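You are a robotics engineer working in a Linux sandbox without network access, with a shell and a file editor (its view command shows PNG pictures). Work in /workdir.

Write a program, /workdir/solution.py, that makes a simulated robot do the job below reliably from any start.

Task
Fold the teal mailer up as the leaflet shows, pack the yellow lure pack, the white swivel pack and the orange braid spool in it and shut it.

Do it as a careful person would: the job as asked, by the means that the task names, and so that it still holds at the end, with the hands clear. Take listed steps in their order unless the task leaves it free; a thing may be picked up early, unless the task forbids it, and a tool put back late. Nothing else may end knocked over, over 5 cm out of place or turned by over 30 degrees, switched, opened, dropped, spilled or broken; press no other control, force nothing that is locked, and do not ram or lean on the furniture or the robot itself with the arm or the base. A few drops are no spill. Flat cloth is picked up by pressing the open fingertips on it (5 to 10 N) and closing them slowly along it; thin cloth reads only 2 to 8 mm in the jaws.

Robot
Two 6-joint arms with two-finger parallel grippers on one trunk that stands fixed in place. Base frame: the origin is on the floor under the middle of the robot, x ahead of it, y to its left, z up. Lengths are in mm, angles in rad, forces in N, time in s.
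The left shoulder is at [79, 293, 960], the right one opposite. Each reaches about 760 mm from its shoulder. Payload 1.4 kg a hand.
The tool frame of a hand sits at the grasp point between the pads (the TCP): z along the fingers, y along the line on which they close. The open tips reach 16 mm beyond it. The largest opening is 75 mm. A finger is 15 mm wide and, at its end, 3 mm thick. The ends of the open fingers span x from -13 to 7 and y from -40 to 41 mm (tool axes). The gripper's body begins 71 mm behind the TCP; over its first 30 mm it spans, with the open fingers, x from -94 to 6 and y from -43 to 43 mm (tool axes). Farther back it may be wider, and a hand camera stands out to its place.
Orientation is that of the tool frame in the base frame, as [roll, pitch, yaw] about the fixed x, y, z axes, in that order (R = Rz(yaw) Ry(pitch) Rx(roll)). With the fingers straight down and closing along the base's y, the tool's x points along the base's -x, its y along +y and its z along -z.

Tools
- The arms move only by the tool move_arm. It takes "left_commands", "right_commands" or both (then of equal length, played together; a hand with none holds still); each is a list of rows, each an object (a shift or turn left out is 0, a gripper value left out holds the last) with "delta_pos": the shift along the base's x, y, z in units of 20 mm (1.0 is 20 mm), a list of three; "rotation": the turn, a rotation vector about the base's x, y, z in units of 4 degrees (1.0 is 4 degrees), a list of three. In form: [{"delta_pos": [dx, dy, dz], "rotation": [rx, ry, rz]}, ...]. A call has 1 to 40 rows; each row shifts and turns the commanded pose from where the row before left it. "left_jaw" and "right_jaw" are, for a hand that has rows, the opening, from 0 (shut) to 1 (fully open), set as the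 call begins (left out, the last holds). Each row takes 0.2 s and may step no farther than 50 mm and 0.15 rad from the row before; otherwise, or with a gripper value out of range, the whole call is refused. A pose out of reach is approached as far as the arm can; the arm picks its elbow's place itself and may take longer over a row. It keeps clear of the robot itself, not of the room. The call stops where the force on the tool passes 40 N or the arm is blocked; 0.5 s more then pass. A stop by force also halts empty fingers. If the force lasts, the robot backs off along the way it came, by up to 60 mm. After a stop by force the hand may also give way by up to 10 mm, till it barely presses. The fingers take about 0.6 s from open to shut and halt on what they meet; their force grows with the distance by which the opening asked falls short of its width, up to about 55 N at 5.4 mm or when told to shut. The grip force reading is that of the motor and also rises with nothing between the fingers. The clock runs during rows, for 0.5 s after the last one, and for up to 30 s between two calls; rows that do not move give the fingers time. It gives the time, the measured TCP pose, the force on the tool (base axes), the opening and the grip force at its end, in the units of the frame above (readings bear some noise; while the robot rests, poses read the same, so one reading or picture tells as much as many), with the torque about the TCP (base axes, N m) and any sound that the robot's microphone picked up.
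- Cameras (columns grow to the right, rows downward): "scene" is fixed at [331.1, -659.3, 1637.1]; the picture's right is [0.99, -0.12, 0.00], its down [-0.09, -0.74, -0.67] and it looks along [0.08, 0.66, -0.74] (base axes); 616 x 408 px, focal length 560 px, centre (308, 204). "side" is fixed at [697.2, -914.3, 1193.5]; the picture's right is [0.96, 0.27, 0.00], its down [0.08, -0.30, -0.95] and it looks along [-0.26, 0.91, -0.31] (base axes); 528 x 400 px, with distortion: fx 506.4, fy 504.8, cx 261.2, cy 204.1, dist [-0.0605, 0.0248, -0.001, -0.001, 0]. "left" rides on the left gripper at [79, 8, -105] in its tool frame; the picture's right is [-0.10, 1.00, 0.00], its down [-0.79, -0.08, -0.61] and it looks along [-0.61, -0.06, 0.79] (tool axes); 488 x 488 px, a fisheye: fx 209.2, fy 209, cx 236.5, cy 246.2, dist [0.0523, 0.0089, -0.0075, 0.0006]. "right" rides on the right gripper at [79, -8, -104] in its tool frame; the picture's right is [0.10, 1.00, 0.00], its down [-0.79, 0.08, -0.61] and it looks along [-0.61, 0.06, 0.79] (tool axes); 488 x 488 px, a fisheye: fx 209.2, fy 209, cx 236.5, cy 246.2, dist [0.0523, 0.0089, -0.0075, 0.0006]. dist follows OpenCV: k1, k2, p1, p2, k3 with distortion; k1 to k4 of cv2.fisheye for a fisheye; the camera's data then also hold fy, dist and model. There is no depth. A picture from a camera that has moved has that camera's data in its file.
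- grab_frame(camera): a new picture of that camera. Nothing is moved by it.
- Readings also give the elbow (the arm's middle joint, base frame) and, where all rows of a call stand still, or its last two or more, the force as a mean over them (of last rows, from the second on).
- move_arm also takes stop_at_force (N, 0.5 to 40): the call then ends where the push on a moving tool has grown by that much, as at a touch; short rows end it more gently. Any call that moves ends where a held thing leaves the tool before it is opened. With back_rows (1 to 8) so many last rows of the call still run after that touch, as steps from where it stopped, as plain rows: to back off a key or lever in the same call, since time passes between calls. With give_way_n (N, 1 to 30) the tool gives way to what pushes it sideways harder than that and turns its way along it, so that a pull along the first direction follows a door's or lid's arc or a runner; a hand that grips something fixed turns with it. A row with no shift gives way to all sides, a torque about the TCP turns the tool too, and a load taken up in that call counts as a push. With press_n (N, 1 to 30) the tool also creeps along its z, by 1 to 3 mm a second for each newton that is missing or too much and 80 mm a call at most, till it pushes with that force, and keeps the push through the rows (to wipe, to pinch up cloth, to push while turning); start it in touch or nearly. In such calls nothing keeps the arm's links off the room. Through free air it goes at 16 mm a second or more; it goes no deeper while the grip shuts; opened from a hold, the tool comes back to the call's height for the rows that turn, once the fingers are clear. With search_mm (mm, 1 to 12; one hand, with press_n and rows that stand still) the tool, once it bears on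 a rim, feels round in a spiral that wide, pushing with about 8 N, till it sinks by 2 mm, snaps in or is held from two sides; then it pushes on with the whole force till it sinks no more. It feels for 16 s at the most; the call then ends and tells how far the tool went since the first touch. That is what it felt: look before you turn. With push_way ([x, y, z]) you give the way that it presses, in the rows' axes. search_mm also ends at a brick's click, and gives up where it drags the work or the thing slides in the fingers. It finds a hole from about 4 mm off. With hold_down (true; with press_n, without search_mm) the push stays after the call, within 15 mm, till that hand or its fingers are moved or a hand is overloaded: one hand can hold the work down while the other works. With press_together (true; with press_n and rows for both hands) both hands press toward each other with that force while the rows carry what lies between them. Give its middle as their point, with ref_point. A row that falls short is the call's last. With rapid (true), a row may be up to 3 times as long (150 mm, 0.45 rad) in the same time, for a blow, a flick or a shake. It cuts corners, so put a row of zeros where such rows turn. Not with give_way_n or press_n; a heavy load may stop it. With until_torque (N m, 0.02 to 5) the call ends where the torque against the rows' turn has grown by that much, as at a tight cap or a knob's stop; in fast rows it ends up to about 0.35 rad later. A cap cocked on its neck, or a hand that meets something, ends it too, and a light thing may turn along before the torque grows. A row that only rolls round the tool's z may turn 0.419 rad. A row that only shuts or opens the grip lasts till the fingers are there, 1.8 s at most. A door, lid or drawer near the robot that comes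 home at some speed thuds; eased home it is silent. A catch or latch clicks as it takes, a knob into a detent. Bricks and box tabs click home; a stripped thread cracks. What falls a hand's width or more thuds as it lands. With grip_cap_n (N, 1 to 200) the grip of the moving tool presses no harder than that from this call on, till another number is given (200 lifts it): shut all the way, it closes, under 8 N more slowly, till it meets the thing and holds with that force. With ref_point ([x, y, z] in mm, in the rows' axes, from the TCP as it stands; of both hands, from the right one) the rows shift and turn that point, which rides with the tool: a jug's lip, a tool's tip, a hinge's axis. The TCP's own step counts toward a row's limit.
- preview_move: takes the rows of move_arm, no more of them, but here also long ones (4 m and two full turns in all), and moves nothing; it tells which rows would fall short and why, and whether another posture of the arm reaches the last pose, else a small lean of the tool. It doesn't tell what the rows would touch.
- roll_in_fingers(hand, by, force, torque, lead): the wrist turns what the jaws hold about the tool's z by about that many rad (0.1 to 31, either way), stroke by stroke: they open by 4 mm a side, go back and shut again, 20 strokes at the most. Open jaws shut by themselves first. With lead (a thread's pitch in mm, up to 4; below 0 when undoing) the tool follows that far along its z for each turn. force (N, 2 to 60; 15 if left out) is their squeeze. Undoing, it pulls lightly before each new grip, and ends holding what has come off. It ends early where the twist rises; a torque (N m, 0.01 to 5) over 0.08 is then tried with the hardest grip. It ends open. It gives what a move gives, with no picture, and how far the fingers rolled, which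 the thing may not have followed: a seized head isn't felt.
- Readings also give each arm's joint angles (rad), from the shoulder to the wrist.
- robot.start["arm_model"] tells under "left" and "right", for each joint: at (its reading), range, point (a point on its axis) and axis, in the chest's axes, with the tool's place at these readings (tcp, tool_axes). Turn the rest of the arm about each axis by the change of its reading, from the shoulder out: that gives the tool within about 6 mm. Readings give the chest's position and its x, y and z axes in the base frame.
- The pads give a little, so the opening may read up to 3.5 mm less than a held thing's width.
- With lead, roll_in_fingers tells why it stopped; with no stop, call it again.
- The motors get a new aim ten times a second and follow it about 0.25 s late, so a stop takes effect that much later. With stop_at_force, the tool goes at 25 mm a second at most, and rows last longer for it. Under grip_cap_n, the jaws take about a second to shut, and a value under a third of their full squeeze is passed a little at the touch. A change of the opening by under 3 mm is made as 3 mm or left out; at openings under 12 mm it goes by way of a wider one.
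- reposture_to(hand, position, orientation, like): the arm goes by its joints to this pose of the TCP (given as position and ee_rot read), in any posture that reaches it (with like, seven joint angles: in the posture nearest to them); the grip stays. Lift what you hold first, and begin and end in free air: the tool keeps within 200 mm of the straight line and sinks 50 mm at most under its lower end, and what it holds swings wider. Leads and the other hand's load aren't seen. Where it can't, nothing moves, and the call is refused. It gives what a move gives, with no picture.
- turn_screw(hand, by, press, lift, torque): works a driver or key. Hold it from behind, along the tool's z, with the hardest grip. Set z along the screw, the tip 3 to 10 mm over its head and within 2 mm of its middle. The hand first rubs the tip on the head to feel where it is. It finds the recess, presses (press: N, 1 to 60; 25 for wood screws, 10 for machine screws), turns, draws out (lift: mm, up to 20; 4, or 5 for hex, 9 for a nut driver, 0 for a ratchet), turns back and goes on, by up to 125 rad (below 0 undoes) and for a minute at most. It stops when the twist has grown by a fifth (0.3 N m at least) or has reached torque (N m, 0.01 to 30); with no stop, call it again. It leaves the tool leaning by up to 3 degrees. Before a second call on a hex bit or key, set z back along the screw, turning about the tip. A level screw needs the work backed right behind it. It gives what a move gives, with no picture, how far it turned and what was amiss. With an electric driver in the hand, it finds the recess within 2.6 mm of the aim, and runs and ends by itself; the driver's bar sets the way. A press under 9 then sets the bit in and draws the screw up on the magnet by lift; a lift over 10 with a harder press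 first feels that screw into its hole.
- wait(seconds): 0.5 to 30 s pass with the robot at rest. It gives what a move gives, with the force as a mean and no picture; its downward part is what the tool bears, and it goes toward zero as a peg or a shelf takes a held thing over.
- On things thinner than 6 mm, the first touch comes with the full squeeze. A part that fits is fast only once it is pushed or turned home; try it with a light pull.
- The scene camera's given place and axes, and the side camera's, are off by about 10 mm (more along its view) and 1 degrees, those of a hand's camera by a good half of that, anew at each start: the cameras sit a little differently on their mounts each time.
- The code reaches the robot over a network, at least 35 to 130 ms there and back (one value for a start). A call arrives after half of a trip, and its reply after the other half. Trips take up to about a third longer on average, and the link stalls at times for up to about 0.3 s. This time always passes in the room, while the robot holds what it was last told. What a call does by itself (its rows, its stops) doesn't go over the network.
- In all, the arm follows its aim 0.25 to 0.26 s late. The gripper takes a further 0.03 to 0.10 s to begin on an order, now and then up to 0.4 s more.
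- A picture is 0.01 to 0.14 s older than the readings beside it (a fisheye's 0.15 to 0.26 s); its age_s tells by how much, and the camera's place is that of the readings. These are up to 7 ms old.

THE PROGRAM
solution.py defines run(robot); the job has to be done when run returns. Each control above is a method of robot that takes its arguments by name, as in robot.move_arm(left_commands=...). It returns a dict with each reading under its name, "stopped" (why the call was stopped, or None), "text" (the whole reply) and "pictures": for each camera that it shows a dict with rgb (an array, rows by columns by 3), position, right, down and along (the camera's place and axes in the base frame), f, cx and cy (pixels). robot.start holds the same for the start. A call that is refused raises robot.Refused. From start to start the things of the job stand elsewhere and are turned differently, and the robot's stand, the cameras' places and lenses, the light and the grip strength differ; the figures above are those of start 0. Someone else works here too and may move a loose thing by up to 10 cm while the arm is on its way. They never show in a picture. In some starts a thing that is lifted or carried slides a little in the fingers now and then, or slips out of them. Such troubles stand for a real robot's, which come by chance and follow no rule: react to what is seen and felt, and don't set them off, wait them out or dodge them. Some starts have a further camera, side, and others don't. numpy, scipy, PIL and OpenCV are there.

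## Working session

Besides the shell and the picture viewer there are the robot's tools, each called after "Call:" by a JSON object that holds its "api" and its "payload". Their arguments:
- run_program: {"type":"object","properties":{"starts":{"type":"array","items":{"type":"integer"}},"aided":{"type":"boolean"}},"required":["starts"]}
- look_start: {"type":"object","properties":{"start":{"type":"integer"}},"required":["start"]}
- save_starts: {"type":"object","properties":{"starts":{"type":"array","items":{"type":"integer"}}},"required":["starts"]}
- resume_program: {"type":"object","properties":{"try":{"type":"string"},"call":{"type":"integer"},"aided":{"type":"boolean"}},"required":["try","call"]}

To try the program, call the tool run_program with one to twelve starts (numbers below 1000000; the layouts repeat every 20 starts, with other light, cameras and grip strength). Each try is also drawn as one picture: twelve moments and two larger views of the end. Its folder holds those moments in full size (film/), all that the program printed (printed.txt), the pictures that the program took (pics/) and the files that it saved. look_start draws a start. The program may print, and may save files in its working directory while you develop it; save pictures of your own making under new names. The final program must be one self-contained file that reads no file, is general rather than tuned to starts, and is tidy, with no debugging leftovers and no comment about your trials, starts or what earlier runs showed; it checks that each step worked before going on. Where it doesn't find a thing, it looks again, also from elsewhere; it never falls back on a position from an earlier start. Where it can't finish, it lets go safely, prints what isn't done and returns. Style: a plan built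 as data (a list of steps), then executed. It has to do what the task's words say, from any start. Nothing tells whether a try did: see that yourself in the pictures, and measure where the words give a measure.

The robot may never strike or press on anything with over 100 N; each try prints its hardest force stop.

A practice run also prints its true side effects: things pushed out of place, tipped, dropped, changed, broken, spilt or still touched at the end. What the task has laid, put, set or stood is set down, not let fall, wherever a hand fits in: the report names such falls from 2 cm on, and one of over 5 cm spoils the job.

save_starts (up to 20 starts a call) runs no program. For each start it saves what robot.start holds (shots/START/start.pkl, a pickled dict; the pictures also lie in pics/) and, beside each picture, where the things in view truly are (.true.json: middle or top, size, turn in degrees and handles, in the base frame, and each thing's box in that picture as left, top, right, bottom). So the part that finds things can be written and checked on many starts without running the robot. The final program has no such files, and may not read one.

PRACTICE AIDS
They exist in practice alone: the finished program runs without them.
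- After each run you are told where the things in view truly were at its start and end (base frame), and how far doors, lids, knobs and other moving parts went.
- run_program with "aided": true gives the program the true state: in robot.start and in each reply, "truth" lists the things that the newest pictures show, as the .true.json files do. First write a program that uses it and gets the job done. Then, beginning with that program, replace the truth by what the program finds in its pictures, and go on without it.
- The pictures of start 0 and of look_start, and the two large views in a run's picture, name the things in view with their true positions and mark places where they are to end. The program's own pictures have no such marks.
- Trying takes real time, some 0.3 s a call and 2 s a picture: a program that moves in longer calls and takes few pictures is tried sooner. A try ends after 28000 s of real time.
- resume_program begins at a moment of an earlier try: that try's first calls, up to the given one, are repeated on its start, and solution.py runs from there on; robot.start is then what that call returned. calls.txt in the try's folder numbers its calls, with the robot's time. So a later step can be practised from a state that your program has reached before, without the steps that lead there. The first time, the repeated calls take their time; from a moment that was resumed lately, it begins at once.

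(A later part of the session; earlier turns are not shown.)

Call:
{"api": "run_program", "payload": {"starts": [6,7,9,10,11,13], "aided": true}}

```text
start 6: the program ran to its end; ended at 1674 s after 1070 calls; force stops 0; side effects: none; picture: runs/067_start6/film.png
truly, at the start (base frame, mm): teal mailer middle [366.0, 112.0, 741.0], turned -84.0 degrees; yellow lure pack middle [487.0, -172.0, 762.0], turned -80.0 degrees; teal mailer inside top [370.0, 113.0, 743.0], turned -84.0 degrees; white swivel pack middle [351.0, -207.0, 761.0], turned -80.0 degrees; orange braid spool middle [416.0, -164.0, 761.0], turned -80.0 degrees; teal mailer front wall middle [284.0, 103.0, 741.0], turned to 0.0 degrees (shut 90.0, open 0.0); teal mailer right front ear middle [298.0, -10.0, 741.0], turned to -0.0 degrees (shut 90.0, open 0.0); order board middle [420.0, -184.0, 746.0], turned -80.0 degrees; teal mailer left front ear middle [272.0, 216.0, 741.0], turned to -0.0 degrees (shut 90.0, open 0.0); teal mailer right outer wall middle [380.0, -9.0, 741.0], turned to -0.0 degrees (shut 90.0, open 0.0); teal mailer back wall middle [449.0, 122.0, 741.0], turned to -0.0 degrees (shut 90.0, open 0.0); teal mailer left outer wall middle [353.0, 234.0, 741.0], turned to -0.0 degrees (shut 90.0, open 0.0); teal mailer right wall top middle [384.0, -41.0, 741.0], turned to 0.0 degrees (shut 90.0, open 0.0); teal mailer left wall top middle [349.0, 266.0, 741.0], turned to 0.0 degrees (shut 90.0, open 0.0); teal mailer right inner wall middle [387.0, -73.0, 741.0], turned to 0.0 degrees (shut 90.0, open 0.0); teal mailer right back ear middle [460.0, 9.0, 741.0], turned to 0.0 degrees (shut 90.0, open 0.0)
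truly, at the end (base frame, mm): teal mailer middle [414.0, 80.0, 741.0], turned -179.0 degrees; yellow lure pack middle [408.0, 46.0, 753.0], turned -179.0 degrees; teal mailer inside top [414.0, 76.0, 743.0], turned -179.0 degrees; white swivel pack middle [379.0, 93.0, 752.0], turned -179.0 degrees; orange braid spool middle [446.0, 94.0, 752.0], turned -171.0 degrees; order board middle [420.0, -184.0, 746.0], turned -80.0 degrees; teal mailer front wall middle [413.0, 134.0, 770.0], turned to 89.1 degrees (shut 90.0, open 0.0); teal mailer right front ear middle [323.0, 108.0, 769.0], turned to 89.5 degrees (shut 90.0, open 0.0); teal mailer tuck flap middle [413.0, 131.0, 769.0], turned to 88.4 degrees (shut 90.0, open 0.0); teal mailer right wall top middle [324.0, 78.0, 800.0], turned to 85.3 degrees (shut 90.0, open 0.0); teal mailer right lid wing middle [332.0, 77.0, 776.0], turned to 91.0 degrees (shut 90.0, open 0.0); teal mailer right outer wall middle [320.0, 78.0, 771.0], turned to 89.5 degrees (shut 90.0, open 0.0); teal mailer right inner wall middle [328.0, 78.0, 772.0], turned to 94.0 degrees (shut 90.0, open 0.0); teal mailer lid middle [414.0, 80.0, 797.0], turned to 91.2 degrees (shut 90.0, open 0.0); teal mailer back wall middle [415.0, 27.0, 771.0], turned to 91.3 degrees (shut 90.0, open 0.0); teal mailer right back ear middle [325.0, 48.0, 769.0], turned to 89.5 degrees (shut 90.0, open 0.0)
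truly, parts that move: teal mailer front wall turns from 90 (shut) to 0 (open) degrees: 0 at the start, 0 to 141.1 on the way, 89.1 at the end; teal mailer right front ear turns from 90 (shut) to 0 (open) degrees: -0 at the start, -13 to 138.4 on the way, 89.5 at the end; teal mailer left front ear turns from 90 (shut) to 0 (open) degrees: -0 at the start, -13 to 144.9 on the way, 89.5 at the end; teal mailer right outer wall turns from 90 (shut) to 0 (open) degrees: -0 at the start, -1 to 90.4 on the way, 89.5 at the end; teal mailer back wall turns from 90 (shut) to 0 (open) degrees: -0 at the start, -0 to 159.7 on the way, 91.3 at the end; teal mailer left outer wall turns from 90 (shut) to 0 (open) degrees: -0 at the start, -0.1 to 90.4 on the way, 89.5 at the end; teal mailer right wall top turns from 90 (shut) to 0 (open) degrees: 0 at the start, -0.1 to 98.4 on the way, 85.3 at the end; teal mailer left wall top turns from 90 (shut) to 0 (open) degrees: 0 at the start, 0 to 99.1 on the way, 88.7 at the end
[372.3 111.9 741.4] 6.6 {'left': (16, 0.89, 2.12), 'right': (16, 1.02, 2.43)}
0:111   | 1:190   | 2:215  f16 | 3:240  t13 | 4:304  b96 l-11 lbe-42 rbe-42 | 5:357  f84 b91 | 6:398  f89 b86 lfe86 | 7:415  lbe78 | 8:447  rfe82 | 9:464  rbe79 | STOP 507 roll_side:354 stopped in row 2 (right hand): the held thing left the tool; the commanded pose is now the
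STOP 508 roll_side:354 stopped in row 1 (right hand): the held thing left the tool; the commanded pose is now the
STOP 509 roll_side:354 stopped in row 1 (right hand): the held thing left the tool; the commanded pose is now the
STOP 510 roll_side:354 stopped in row 2 (right hand): the held thing left the tool; the commanded pose is now the
SOUND 516 click, click
10:538  rfe90 rbe90 ro90 rr86 ri93 | STOP 585 roll_side:351 stopped in row 2 (left hand): the held thing left the tool; the commanded pose is now the 
STOP 591 roll_side:351 stopped in row 2 (left hand): the held thing left the tool; the commanded pose is now the 
SOUND 598 click, click
Not yet done: roll the left side over its ears.
11:683  lbe90 lo90 lr89 li90 | 12:751   | 13:798   | 14:845   | 15:845   | 16:874  t60 | 17:901  rw91 | Not yet done: fold the left wing in.
18:978  lw98 | 19:1011  b91 l33 | 20:1066  l91 t88 | 1104 s

start 7: the program ran to its end; ended at 1578 s after 997 calls; force stops 0; side effects: none; picture: runs/067_start7/film.png
truly, at the start (base frame, mm): teal mailer middle [384.0, 162.0, 741.0], turned -79.0 degrees; yellow lure pack middle [497.0, -206.0, 762.0], turned -102.0 degrees; teal mailer inside top [388.0, 162.0, 743.0], turned -79.0 degrees; white swivel pack middle [358.0, -187.0, 761.0], turned -102.0 degrees; orange braid spool middle [435.0, -172.0, 761.0], turned -102.0 degrees; order board middle [431.0, -192.0, 746.0], turned -102.0 degrees; teal mailer front wall middle [303.0, 145.0, 741.0], turned to 0.0 degrees (shut 90.0, open 0.0); teal mailer right front ear middle [326.0, 34.0, 741.0], turned to -0.0 degrees (shut 90.0, open 0.0); teal mailer right outer wall middle [408.0, 42.0, 741.0], turned to -0.0 degrees (shut 90.0, open 0.0); teal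 mailer right wall top middle [414.0, 10.0, 741.0], turned to 0.0 degrees (shut 90.0, open 0.0); teal mailer left front ear middle [281.0, 257.0, 741.0], turned to -0.0 degrees (shut 90.0, open 0.0); teal mailer right inner wall middle [420.0, -21.0, 741.0], turned to 0.0 degrees (shut 90.0, open 0.0); teal mailer back wall middle [465.0, 178.0, 741.0], turned to -0.0 degrees (shut 90.0, open 0.0); teal mailer right back ear middle [486.0, 66.0, 741.0], turned to 0.0 degrees (shut 90.0, open 0.0); teal mailer left outer wall middle [360.0, 282.0, 741.0], turned to -0.0 degrees (shut 90.0, open 0.0); teal mailer left wall top middle [353.0, 314.0, 741.0], turned to 0.0 degrees (shut 90.0, open 0.0)
truly, at the end (base frame, mm): teal mailer middle [431.0, 70.0, 741.0], turned 180.0 degrees; yellow lure pack middle [426.0, 36.0, 753.0], turned 180.0 degrees; teal mailer inside top [431.0, 66.0, 743.0], turned 180.0 degrees; white swivel pack middle [396.0, 87.0, 752.0], turned 180.0 degrees; orange braid spool middle [464.0, 84.0, 752.0], turned 165.0 degrees; order board middle [431.0, -192.0, 746.0], turned -102.0 degrees; teal mailer front wall middle [431.0, 124.0, 770.0], turned to 89.1 degrees (shut 90.0, open 0.0); teal mailer right front ear middle [341.0, 101.0, 769.0], turned to 89.5 degrees (shut 90.0, open 0.0); teal mailer tuck flap middle [431.0, 121.0, 769.0], turned to 88.3 degrees (shut 90.0, open 0.0); teal mailer right wall top middle [341.0, 70.0, 799.0], turned to 91.0 degrees (shut 90.0, open 0.0); teal mailer right lid wing middle [349.0, 70.0, 776.0], turned to 88.9 degrees (shut 90.0, open 0.0); teal mailer right outer wall middle [337.0, 70.0, 771.0], turned to 89.5 degrees (shut 90.0, open 0.0); teal mailer right inner wall middle [345.0, 70.0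, 771.0], turned to 88.3 degrees (shut 90.0, open 0.0); teal mailer back wall middle [431.0, 17.0, 771.0], turned to 91.3 degrees (shut 90.0, open 0.0); teal mailer lid middle [431.0, 70.0, 797.0], turned to 91.2 degrees (shut 90.0, open 0.0); teal mailer right back ear middle [341.0, 41.0, 769.0], turned to 89.5 degrees (shut 90.0, open 0.0)
truly, parts that move: teal mailer front wall turns from 90 (shut) to 0 (open) degrees: 0 at the start, 0 to 137.7 on the way, 89.1 at the end; teal mailer right front ear turns from 90 (shut) to 0 (open) degrees: -0 at the start, -5.9 to 133.4 on the way, 89.5 at the end; teal mailer right outer wall turns from 90 (shut) to 0 (open) degrees: -0 at the start, -0.4 to 90.4 on the way, 89.5 at the end; teal mailer right wall top turns from 90 (shut) to 0 (open) degrees: 0 at the start, -0.1 to 97.9 on the way, 91 at the end; teal mailer left front ear turns from 90 (shut) to 0 (open) degrees: -0 at the start, -5.9 to 146.9 on the way, 89.5 at the end; teal mailer right inner wall turns from 90 (shut) to 0 (open) degrees: 0 at the start, 0 to 99.6 on the way, 88.3 at the end; teal mailer back wall turns from 90 (shut) to 0 (open) degrees: -0 at the start, -0 to 159.2 on the way, 91.3 at the end; teal mailer right back ear turns from 90 (shut) to 0 (open) degrees: 0 at the start, -72.6 to 132.7 on the way, 89.5 at the end
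[371.4 162.3 741.4] 11.22 {'left': (16, 0.99, 3.02), 'right': (16, 1.46, 4.86)}
0:111   | 1:189   | 2:214  f13 | 3:238  t12 | 4:306  b95 l-11 lbe-41 rbe-41 | 5:356  f82 | 6:398  f88 b87 lfe87 | 7:416  lbe77 | 8:452  rfe79 | 9:469  b81 rbe78 | STOP 509 roll_side:351 stopped in row 2 (right hand): the held thing left the tool; the commanded pose is now the
STOP 513 roll_side:351 stopped in row 1 (right hand): the held thing left the tool; the commanded pose is now the
SOUND 516 click, click
10:540  b88 rfe90 rbe89 ro90 rr92 ri88 | STOP 588 roll_side:351 stopped in row 2 (left hand): the held thing left the tool; the commanded pose is now the 
STOP 594 roll_side:351 stopped in row 2 (left hand): the held thing left the tool; the commanded pose is now the 
SOUND 599 click, click
11:623  lbe90 lo90 lr92 li87 | 12:689   | 13:736   | 14:783   | 15:783   | 16:813  t61 | 17:837  rw89 | Not yet done: fold the left wing in.
18:907  l-2 lw98 | 19:937  l37 | STOP 982 tuck_in:165 stopped in row 3 (left hand): the held thing left the tool; the commanded pose is now the 
20:993  l91 t88 | 1027 s

start 9: the program ran to its end; ended at 1551 s after 1008 calls; force stops 0; side effects: none; picture: runs/067_start9/film.png
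truly, at the start (base frame, mm): teal mailer middle [339.0, 125.0, 741.0], turned -93.0 degrees; yellow lure pack middle [477.0, -197.0, 762.0], turned -101.0 degrees; teal mailer inside top [343.0, 124.0, 743.0], turned -93.0 degrees; white swivel pack middle [338.0, -179.0, 761.0], turned -101.0 degrees; orange braid spool middle [414.0, -164.0, 761.0], turned -101.0 degrees; teal mailer right inner wall middle [330.0, -62.0, 741.0], turned to 0.0 degrees (shut 90.0, open 0.0); order board middle [410.0, -183.0, 746.0], turned -101.0 degrees; teal mailer right wall top middle [331.0, -30.0, 741.0], turned to 0.0 degrees (shut 90.0, open 0.0); teal mailer right outer wall middle [333.0, 2.0, 741.0], turned to -0.0 degrees (shut 90.0, open 0.0); teal mailer right front ear middle [252.0, 15.0, 741.0], turned to -0.0 degrees (shut 90.0, open 0.0); teal mailer front wall middle [256.0, 129.0, 741.0], turned to 0.0 degrees (shut 90.0, open 0.0); teal mailer right back ear middle [415.0, 7.0, 741.0], turned to 0.0 degrees (shut 90.0, open 0.0); teal mailer back wall middle [422.0, 120.0, 741.0], turned to -0.0 degrees (shut 90.0, open 0.0); teal mailer left front ear middle [263.0, 242.0, 741.0], turned to -0.0 degrees (shut 90.0, open 0.0); teal mailer right lid wing middle [499.0, 13.0, 741.0], turned to 0.0 degrees (shut 90.0, open 0.0); teal mailer left outer wall middle [345.0, 247.0, 741.0], turned to -0.0 degrees (shut 90.0, open 0.0)
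truly, at the end (base frame, mm): teal mailer middle [433.0, 77.0, 741.0], turned -178.0 degrees; yellow lure pack middle [428.0, 42.0, 753.0], turned -178.0 degrees; teal mailer inside top [433.0, 73.0, 743.0], turned -178.0 degrees; white swivel pack middle [396.0, 92.0, 752.0], turned -178.0 degrees; orange braid spool middle [464.0, 91.0, 752.0], turned 168.0 degrees; order board middle [410.0, -183.0, 746.0], turned -101.0 degrees; teal mailer front wall middle [431.0, 131.0, 770.0], turned to 89.1 degrees (shut 90.0, open 0.0); teal mailer right front ear middle [342.0, 104.0, 769.0], turned to 89.5 degrees (shut 90.0, open 0.0); teal mailer tuck flap middle [431.0, 128.0, 769.0], turned to 88.3 degrees (shut 90.0, open 0.0); teal mailer right wall top middle [343.0, 73.0, 800.0], turned to 88.1 degrees (shut 90.0, open 0.0); teal mailer right lid wing middle [353.0, 73.0, 776.0], turned to 93.9 degrees (shut 90.0, open 0.0); teal mailer right outer wall middle [340.0, 73.0, 771.0], turned to 89.5 degrees (shut 90.0, open 0.0); teal mailer right inner wall middle [347.0, 74.0, 771.0], turned to 91.2 degrees (shut 90.0, open 0.0); teal mailer lid middle [433.0, 76.0, 797.0], turned to 91.2 degrees (shut 90.0, open 0.0); teal mailer right back ear middle [344.0, 44.0, 769.0], turned to 89.5 degrees (shut 90.0, open 0.0); teal mailer back wall middle [435.0, 23.0, 771.0], turned to 91.3 degrees (shut 90.0, open 0.0)
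truly, parts that move: teal mailer right inner wall turns from 90 (shut) to 0 (open) degrees: 0 at the start, 0 to 110.3 on the way, 91.2 at the end; teal mailer right wall top turns from 90 (shut) to 0 (open) degrees: 0 at the start, -0.1 to 97.8 on the way, 88.1 at the end; teal mailer right outer wall turns from 90 (shut) to 0 (open) degrees: -0 at the start, -0.3 to 90.4 on the way, 89.5 at the end; teal mailer right front ear turns from 90 (shut) to 0 (open) degrees: -0 at the start, -6.9 to 136.7 on the way, 89.5 at the end; teal mailer front wall turns from 90 (shut) to 0 (open) degrees: 0 at the start, 0 to 138.1 on the way, 89.1 at the end; teal mailer right back ear turns from 90 (shut) to 0 (open) degrees: 0 at the start, -72 to 132.5 on the way, 89.5 at the end; teal mailer back wall turns from 90 (shut) to 0 (open) degrees: -0 at the start, -0.2 to 159 on the way, 91.3 at the end; teal mailer left front ear turns from 90 (shut) to 0 (open) degrees: -0 at the start, -6.9 to 143.2 on the way, 89.5 at the end
[331.1 128.2 741.4] -2.9 {'left': (15, 0.97, 1.54), 'right': (15, 0.88, 1.79)}
0:108   | 1:207   | 2:232  f16 | Not yet done: bend the tuck's edge up.
3:279  t12 | 4:344  b95 l-10 lbe-41 rbe-41 | 5:397  f82 b91 | 6:439  f89 b86 lfe85 | 7:456  lbe77 | 8:487  rfe81 | 9:504  rbe78 | STOP 544 roll_side:352 stopped in row 2 (right hand): the held thing left the tool; the commanded pose is now the
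STOP 549 roll_side:354 stopped in row 2 (right hand): the held thing left the tool; the commanded pose is now the
SOUND 552 click, click
10:574  rfe90 rbe89 ro90 rr89 ri90 | STOP 627 roll_side:351 stopped in row 2 (left hand): the held thing left the tool; the commanded pose is now the 
STOP 631 roll_side:351 stopped in row 1 (left hand): the held thing left the tool; the commanded pose is now the 
SOUND 635 click, click
11:654  lfe90 lbe90 lo90 lr88 li91 | 12:724   | 13:771   | 14:817   | 15:817   | 16:844  b90 t60 | 17:870  rw94 | 18:916  l-2 lw93 | 19:949  l37 | 20:1004  l91 t88 | 974 s

start 10: the program ran to its end; ended at 1583 s after 968 calls; force stops 0; side effects: none; picture: runs/067_start10/film.png
truly, at the start (base frame, mm): teal mailer middle [323.0, 122.0, 741.0], turned -105.0 degrees; yellow lure pack middle [469.0, -171.0, 762.0], turned -83.0 degrees; teal mailer inside top [327.0, 121.0, 743.0], turned -105.0 degrees; white swivel pack middle [331.0, -198.0, 761.0], turned -83.0 degrees; orange braid spool middle [399.0, -159.0, 761.0], turned -83.0 degrees; teal mailer back wall middle [404.0, 101.0, 741.0], turned to -0.0 degrees (shut 90.0, open 0.0); teal mailer right outer wall middle [292.0, 4.0, 741.0], turned to -0.0 degrees (shut 90.0, open 0.0); teal mailer front wall middle [243.0, 143.0, 741.0], turned to -0.0 degrees (shut 90.0, open 0.0); teal mailer right back ear middle [373.0, -9.0, 741.0], turned to 0.0 degrees (shut 90.0, open 0.0); teal mailer right front ear middle [215.0, 33.0, 741.0], turned to -0.0 degrees (shut 90.0, open 0.0); teal mailer right wall top middle [283.0, -27.0, 741.0], turned to 0.0 degrees (shut 90.0, open 0.0); teal mailer right inner wall middle [275.0, -58.0, 741.0], turned to 0.0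 degrees (shut 90.0, open 0.0); teal mailer left outer wall middle [355.0, 241.0, 741.0], turned to -0.0 degrees (shut 90.0, open 0.0); teal mailer lid middle [482.0, 80.0, 741.0], turned to -0.0 degrees (shut 90.0, open 0.0); teal mailer left back ear middle [431.0, 211.0, 741.0], turned to 0.0 degrees (shut 90.0, open 0.0); teal mailer left front ear middle [273.0, 253.0, 741.0], turned to -0.0 degrees (shut 90.0, open 0.0)
truly, at the end (base frame, mm): teal mailer middle [422.0, 80.0, 741.0], turned -178.0 degrees; yellow lure pack middle [407.0, 45.0, 753.0], turned -178.0 degrees; teal mailer inside top [422.0, 76.0, 743.0], turned -178.0 degrees; white swivel pack middle [386.0, 93.0, 752.0], turned -179.0 degrees; orange braid spool middle [452.0, 93.0, 752.0], turned -174.0 degrees; order board middle [402.0, -179.0, 746.0], turned -83.0 degrees; teal mailer front wall middle [420.0, 134.0, 770.0], turned to 89.2 degrees (shut 90.0, open 0.0); teal mailer right front ear middle [331.0, 107.0, 769.0], turned to 89.5 degrees (shut 90.0, open 0.0); teal mailer tuck flap middle [420.0, 131.0, 769.0], turned to 88.3 degrees (shut 90.0, open 0.0); teal mailer right wall top middle [332.0, 76.0, 799.0], turned to 90.6 degrees (shut 90.0, open 0.0); teal mailer right lid wing middle [341.0, 76.0, 776.0], turned to 92.3 degrees (shut 90.0, open 0.0); teal mailer right outer wall middle [328.0, 76.0, 771.0], turned to 89.5 degrees (shut 90.0, open 0.0); teal mailer right inner wall middle [336.0, 77.0, 771.0], turned to 88.7 degrees (shut 90.0, open 0.0); teal mailer lid middle [422.0, 79.0, 797.0], turned to 91.2 degrees (shut 90.0, open 0.0); teal mailer right back ear middle [333.0, 47.0, 769.0], turned to 89.5 degrees (shut 90.0, open 0.0); teal mailer back wall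 middle [424.0, 26.0, 771.0], turned to 91.3 degrees (shut 90.0, open 0.0)
truly, parts that move: teal mailer back wall turns from 90 (shut) to 0 (open) degrees: -0 at the start, -0 to 159.8 on the way, 91.3 at the end; teal mailer right outer wall turns from 90 (shut) to 0 (open) degrees: -0 at the start, -0.5 to 90.4 on the way, 89.5 at the end; teal mailer front wall turns from 90 (shut) to 0 (open) degrees: -0 at the start, -0 to 141.2 on the way, 89.2 at the end; teal mailer right back ear turns from 90 (shut) to 0 (open) degrees: 0 at the start, -74.4 to 133.2 on the way, 89.5 at the end; teal mailer right front ear turns from 90 (shut) to 0 (open) degrees: -0 at the start, -13.2 to 136.5 on the way, 89.5 at the end; teal mailer right wall top turns from 90 (shut) to 0 (open) degrees: 0 at the start, -0.1 to 98.3 on the way, 90.6 at the end; teal mailer right inner wall turns from 90 (shut) to 0 (open) degrees: 0 at the start, 0 to 110.4 on the way, 88.7 at the end; teal mailer left outer wall turns from 90 (shut) to 0 (open) degrees: -0 at the start, -0.1 to 90.4 on the way, 89.5 at the end
[324.7 124.4 741.4] -14.89 {'left': (16, 0.9, 1.41), 'right': (15, 0.74, 1.27)}
0:108   | 1:198   | 2:223  f10 | 3:246  t13 | 4:311  b96 l-11 lbe-42 rbe-42 | 5:360  f84 b90 | 6:404  f89 b85 lfe86 | 7:422  lbe77 | 8:455  rfe81 | 9:472  rbe79 | SOUND 531 click, click
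10:538  rfe90 rbe89 ro90 rr92 ri88 | STOP 589 roll_side:351 stopped in row 2 (left hand): the held thing left the tool; the commanded pose is now the 
SOUND 610 click, click
11:616  b89 lbe90 lo90 lr87 li92 | 12:685   | 13:732   | 14:778   | 15:778   | 16:810  t60 | 17:836  rw93 | 18:882  l-2 lw97 | 19:915  l37 | 20:964  l91 t88 | 994 s

start 11: the program ran to its end; ended at 1553 s after 993 calls; force stops 0; side effects: none; picture: runs/067_start11/film.png
truly, at the start (base frame, mm): teal mailer middle [358.0, 124.0, 741.0], turned -65.0 degrees; yellow lure pack middle [460.0, -191.0, 762.0], turned -97.0 degrees; teal mailer inside top [362.0, 126.0, 743.0], turned -65.0 degrees; white swivel pack middle [320.0, -184.0, 761.0], turned -97.0 degrees; orange braid spool middle [395.0, -163.0, 761.0], turned -97.0 degrees; teal mailer front wall middle [283.0, 89.0, 741.0], turned to 0.0 degrees (shut 90.0, open 0.0); teal mailer right front ear middle [333.0, -14.0, 741.0], turned to -0.0 degrees (shut 90.0, open 0.0); teal mailer right outer wall middle [411.0, 14.0, 741.0], turned to -0.0 degrees (shut 90.0, open 0.0); teal mailer back wall middle [433.0, 160.0, 741.0], turned to -0.0 degrees (shut 90.0, open 0.0); teal mailer left front ear middle [235.0, 192.0, 741.0], turned to -0.0 degrees (shut 90.0, open 0.0); teal mailer right wall top middle [424.0, -16.0, 741.0], turned to 0.0 degrees (shut 90.0, open 0.0); teal mailer left outer wall middle [305.0, 235.0, 741.0], turned to -0.0 degrees (shut 90.0, open 0.0); teal mailer right back ear middle [480.0, 57.0, 741.0], turned to 0.0 degrees (shut 90.0, open 0.0); teal mailer right inner wall middle [438.0, -44.0, 741.0], turned to 0.0 degrees (shut 90.0, open 0.0); teal mailer left wall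 top middle [291.0, 264.0, 741.0], turned to 0.0 degrees (shut 90.0, open 0.0); order board middle [393.0, -183.0, 746.0], turned -97.0 degrees
truly, at the end (base frame, mm): teal mailer middle [416.0, 83.0, 741.0], turned -179.0 degrees; yellow lure pack middle [408.0, 49.0, 753.0], turned -179.0 degrees; teal mailer inside top [416.0, 79.0, 743.0], turned -179.0 degrees; white swivel pack middle [379.0, 97.0, 752.0], turned 180.0 degrees; orange braid spool middle [449.0, 97.0, 752.0], turned 172.0 degrees; order board middle [393.0, -183.0, 746.0], turned -97.0 degrees; teal mailer front wall middle [415.0, 137.0, 770.0], turned to 89.1 degrees (shut 90.0, open 0.0); teal mailer right front ear middle [325.0, 112.0, 769.0], turned to 89.5 degrees (shut 90.0, open 0.0); teal mailer tuck flap middle [415.0, 134.0, 769.0], turned to 88.3 degrees (shut 90.0, open 0.0); teal mailer right wall top middle [326.0, 81.0, 800.0], turned to 89.4 degrees (shut 90.0, open 0.0); teal mailer right lid wing middle [336.0, 81.0, 776.0], turned to 94.0 degrees (shut 90.0, open 0.0); teal mailer right outer wall middle [323.0, 81.0, 771.0], turned to 89.5 degrees (shut 90.0, open 0.0); teal mailer right inner wall middle [330.0, 81.0, 771.0], turned to 89.9 degrees (shut 90.0, open 0.0); teal mailer lid middle [416.0, 83.0, 797.0], turned to 91.2 degrees (shut 90.0, open 0.0); teal mailer back wall middle [417.0, 29.0, 771.0], turned to 91.3 degrees (shut 90.0, open 0.0); teal mailer right back ear middle [327.0, 51.0, 769.0], turned to 89.5 degrees (shut 90.0, open 0.0)
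truly, parts that move: teal mailer front wall turns from 90 (shut) to 0 (open) degrees: 0 at the start, 0 to 140.4 on the way, 89.1 at the end; teal mailer right front ear turns from 90 (shut) to 0 (open) degrees: -0 at the start, -11.5 to 137.2 on the way, 89.5 at the end; teal mailer right outer wall turns from 90 (shut) to 0 (open) degrees: -0 at the start, -0.9 to 90.4 on the way, 89.5 at the end; teal mailer back wall turns from 90 (shut) to 0 (open) degrees: -0 at the start, -0 to 159.6 on the way, 91.3 at the end; teal mailer left front ear turns from 90 (shut) to 0 (open) degrees: -0 at the start, -11.5 to 143.7 on the way, 89.5 at the end; teal mailer right wall top turns from 90 (shut) to 0 (open) degrees: 0 at the start, 0 to 94.4 on the way, 89.4 at the end; teal mailer left outer wall turns from 90 (shut) to 0 (open) degrees: -0 at the start, -0.2 to 90.4 on the way, 89.5 at the end; teal mailer right back ear turns from 90 (shut) to 0 (open) degrees: 0 at the start, -73.9 to 130.4 on the way, 89.5 at the end
[363.4 120.6 741.4] 25.37 {'left': (16, 0.88, 1.87), 'right': (16, 1.19, 2.09)}
110 look_for whi  MISSED
0:114   | 1:171   | 2:195  f17 | 3:218  t13 | 4:283  b96 l-11 lbe-42 rbe-42 | 5:334  f84 b91 | 6:377  f88 b86 lfe85 | 7:394  lbe76 | 8:430  rfe81 | 9:447  rbe77 | SOUND 507 click, click
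10:513  rfe90 rbe89 ro90 rr91 ri89 | STOP 562 roll_side:351 stopped in row 2 (left hand): the held thing left the tool; the commanded pose is now the 
STOP 566 roll_side:351 stopped in row 1 (left hand): the held thing left the tool; the commanded pose is now the 
STOP 570 roll_side:351 stopped in row 2 (left hand): the held thing left the tool; the commanded pose is now the 
STOP 576 roll_side:354 stopped in row 2 (left hand): the held thing left the tool; the commanded pose is now the 
SOUND 579 click, click
11:601  lfe90 lbe90 lo90 lr93 li86 | 12:668   | 672 look_for whi pick_up:36 MISSED
13:718   | Trouble trying to pack the orange braid spool: the orange braid spool is not between the fingers.
747 look_for ora pack:175 MISSED
750 look_for ora pack:175 MISSED
14:796   | 15:796   | 16:828  t61 | 17:854  rw94 | 18:901  l-5 lw97 | 19:934  b91 l35 | 20:989  l91 t88 | 964 s

start 13: the program ran to its end; ended at 1118 s after 759 calls; force stops 0; side effects: none; picture: runs/067_start13/film.png
truly, at the start (base frame, mm): teal mailer middle [367.0, 193.0, 741.0], turned -112.0 degrees; yellow lure pack middle [489.0, -179.0, 762.0], turned -85.0 degrees; teal mailer inside top [371.0, 192.0, 743.0], turned -112.0 degrees; white swivel pack middle [351.0, -202.0, 761.0], turned -85.0 degrees; orange braid spool middle [420.0, -166.0, 761.0], turned -85.0 degrees; teal mailer back wall middle [444.0, 162.0, 741.0], turned to -0.0 degrees (shut 90.0, open 0.0); teal mailer front wall middle [291.0, 225.0, 741.0], turned to 0.0 degrees (shut 90.0, open 0.0); teal mailer right outer wall middle [320.0, 80.0, 741.0], turned to -0.0 degrees (shut 90.0, open 0.0); teal mailer right back ear middle [399.0, 57.0, 741.0], turned to 0.0 degrees (shut 90.0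, open 0.0); teal mailer right front ear middle [248.0, 120.0, 741.0], turned to -0.0 degrees (shut 90.0, open 0.0); teal mailer right wall top middle [308.0, 50.0, 741.0], turned to 0.0 degrees (shut 90.0, open 0.0); teal mailer left outer wall middle [414.0, 307.0, 741.0], turned to -0.0 degrees (shut 90.0, open 0.0); teal mailer left back ear middle [486.0, 267.0, 741.0], turned to 0.0 degrees (shut 90.0, open 0.0); order board middle [422.0, -186.0, 746.0], turned -85.0 degrees; teal mailer left front ear middle [335.0, 330.0, 741.0], turned to -0.0 degrees (shut 90.0, open 0.0); teal mailer lid middle [519.0, 131.0, 741.0], turned to -0.0 degrees (shut 90.0, open 0.0)
truly, at the end (base frame, mm): teal mailer middle [434.0, 125.0, 741.0], turned -91.0 degrees; yellow lure pack middle [489.0, -179.0, 762.0], turned -85.0 degrees; teal mailer inside top [438.0, 125.0, 743.0], turned -91.0 degrees; white swivel pack middle [351.0, -202.0, 761.0], turned -85.0 degrees; orange braid spool middle [420.0, -166.0, 761.0], turned -85.0 degrees; teal mailer left wall top middle [437.0, 254.0, 790.0], turned to 55.6 degrees (shut 90.0, open 0.0); teal mailer left inner wall middle [436.0, 224.0, 798.0], turned to 64.5 degrees (shut 90.0, open 0.0); order board middle [422.0, -186.0, 746.0], turned -85.0 degrees; teal mailer left front ear middle [405.0, 217.0, 770.0], turned to 85.5 degrees (shut 90.0, open 0.0); teal mailer left outer wall middle [436.0, 236.0, 764.0], turned to 51.0 degrees (shut 90.0, open 0.0); teal mailer left lid wing middle [503.0, 227.0, 851.0], turned to 0.1 degrees (shut 90.0, open 0.0); teal mailer left back ear middle [467.0, 216.0, 770.0], turned to 85.5 degrees (shut 90.0, open 0.0); teal mailer front wall middle [379.0, 126.0, 770.0], turned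 to 88.8 degrees (shut 90.0, open 0.0); teal mailer tuck flap middle [511.0, 123.0, 927.0], turned to 12.1 degrees (shut 90.0, open 0.0); teal mailer lid middle [500.0, 123.0, 851.0], turned to -11.1 degrees (shut 90.0, open 0.0); teal mailer back wall middle [488.0, 124.0, 771.0], turned to 88.8 degrees (shut 90.0, open 0.0)
truly, parts that move: teal mailer back wall turns from 90 (shut) to 0 (open) degrees: -0 at the start, -0 to 159.7 on the way, 88.8 at the end; teal mailer front wall turns from 90 (shut) to 0 (open) degrees: 0 at the start, 0 to 141.2 on the way, 88.8 at the end; teal mailer right outer wall turns from 90 (shut) to 0 (open) degrees: -0 at the start, -0 to 90.4 on the way, 89.5 at the end; teal mailer right back ear turns from 90 (shut) to 0 (open) degrees: 0 at the start, -74.3 to 134.6 on the way, 89.5 at the end; teal mailer right front ear turns from 90 (shut) to 0 (open) degrees: -0 at the start, -13.2 to 137.7 on the way, 89.5 at the end; teal mailer right wall top turns from 90 (shut) to 0 (open) degrees: 0 at the start, -0.1 to 98.7 on the way, 85.7 at the end; teal mailer left outer wall turns from 90 (shut) to 0 (open) degrees: -0 at the start, -0.1 to 90.4 on the way, 51 at the end; teal mailer left back ear turns from 90 (shut) to 0 (open) degrees: 0 at the start, -74.3 to 132.2 on the way, 85.5 at the end
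[355.6 201.1 741.4] -21.68 {'left': (16, 1.1, 2.18), 'right': (16, 1.27, 3.29)}
0:111   | 1:201   | 2:226  f15 | 3:249  t13 | 4:314  b96 l-11 lbe-42 rbe-42 | 5:366  f84 b91 | 6:409  f89 lfe83 | 7:428  b85 lbe78 | 8:464  rfe82 | 9:481  b81 rbe80 | SOUND 524 click, click
10:546  b88 rfe90 rbe90 ro90 rr86 ri93 | STOP 597 roll_side:351 stopped in row 2 (left hand): the held thing left the tool; the commanded pose is now the 
STOP 602 roll_side:352 stopped in row 2 (left hand): the held thing left the tool; the commanded pose is now the 
STOP 605 roll_side:351 stopped in row 2 (left hand): the held thing left the tool; the commanded pose is now the 
Not yet done: roll the left side over its ears.
Not yet done: roll the left side over its ears.
Not yet done: roll the left side over its ears.
11:751 FAILED roll the left side over its ears lbe86 lo51 lr56 li64 | 756 s
```

```bash
cd /workdir; ls; ls runs | tail -20; wc -l src/*; cat solution.py
```

```text
dev
pics
runs
shots
solution.py
src
start0
tmp
061_start3
062_start3
062_start5
063_start12
063_start17
063_start3
063_start5
064_start17
064_start5
065_start5
066_start0
066_start1
066_start2
066_start4
067_start10
067_start11
067_start13
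067_start6
067_start7
067_start9
      0 src/__pycache__
    167 src/a_geom.py
    359 src/b_arm.py
    154 src/c_blank.py
    156 src/c_shape.py
    117 src/d_calib.py
     80 src/e_a_things.py
    196 src/e_job.py
     67 src/g_moves.py
    380 src/h_steps.py
      6 src/head.txt
    192 src/i_pack.py
    181 src/j_shut.py
     88 src/k_plan.py
   2143 total
import sys; sys.path.insert(0,'/workdir/dev')
from devlib import *
def run(robot): execute(robot,tries=3)wc: src/__pycache__: Is a directory
```

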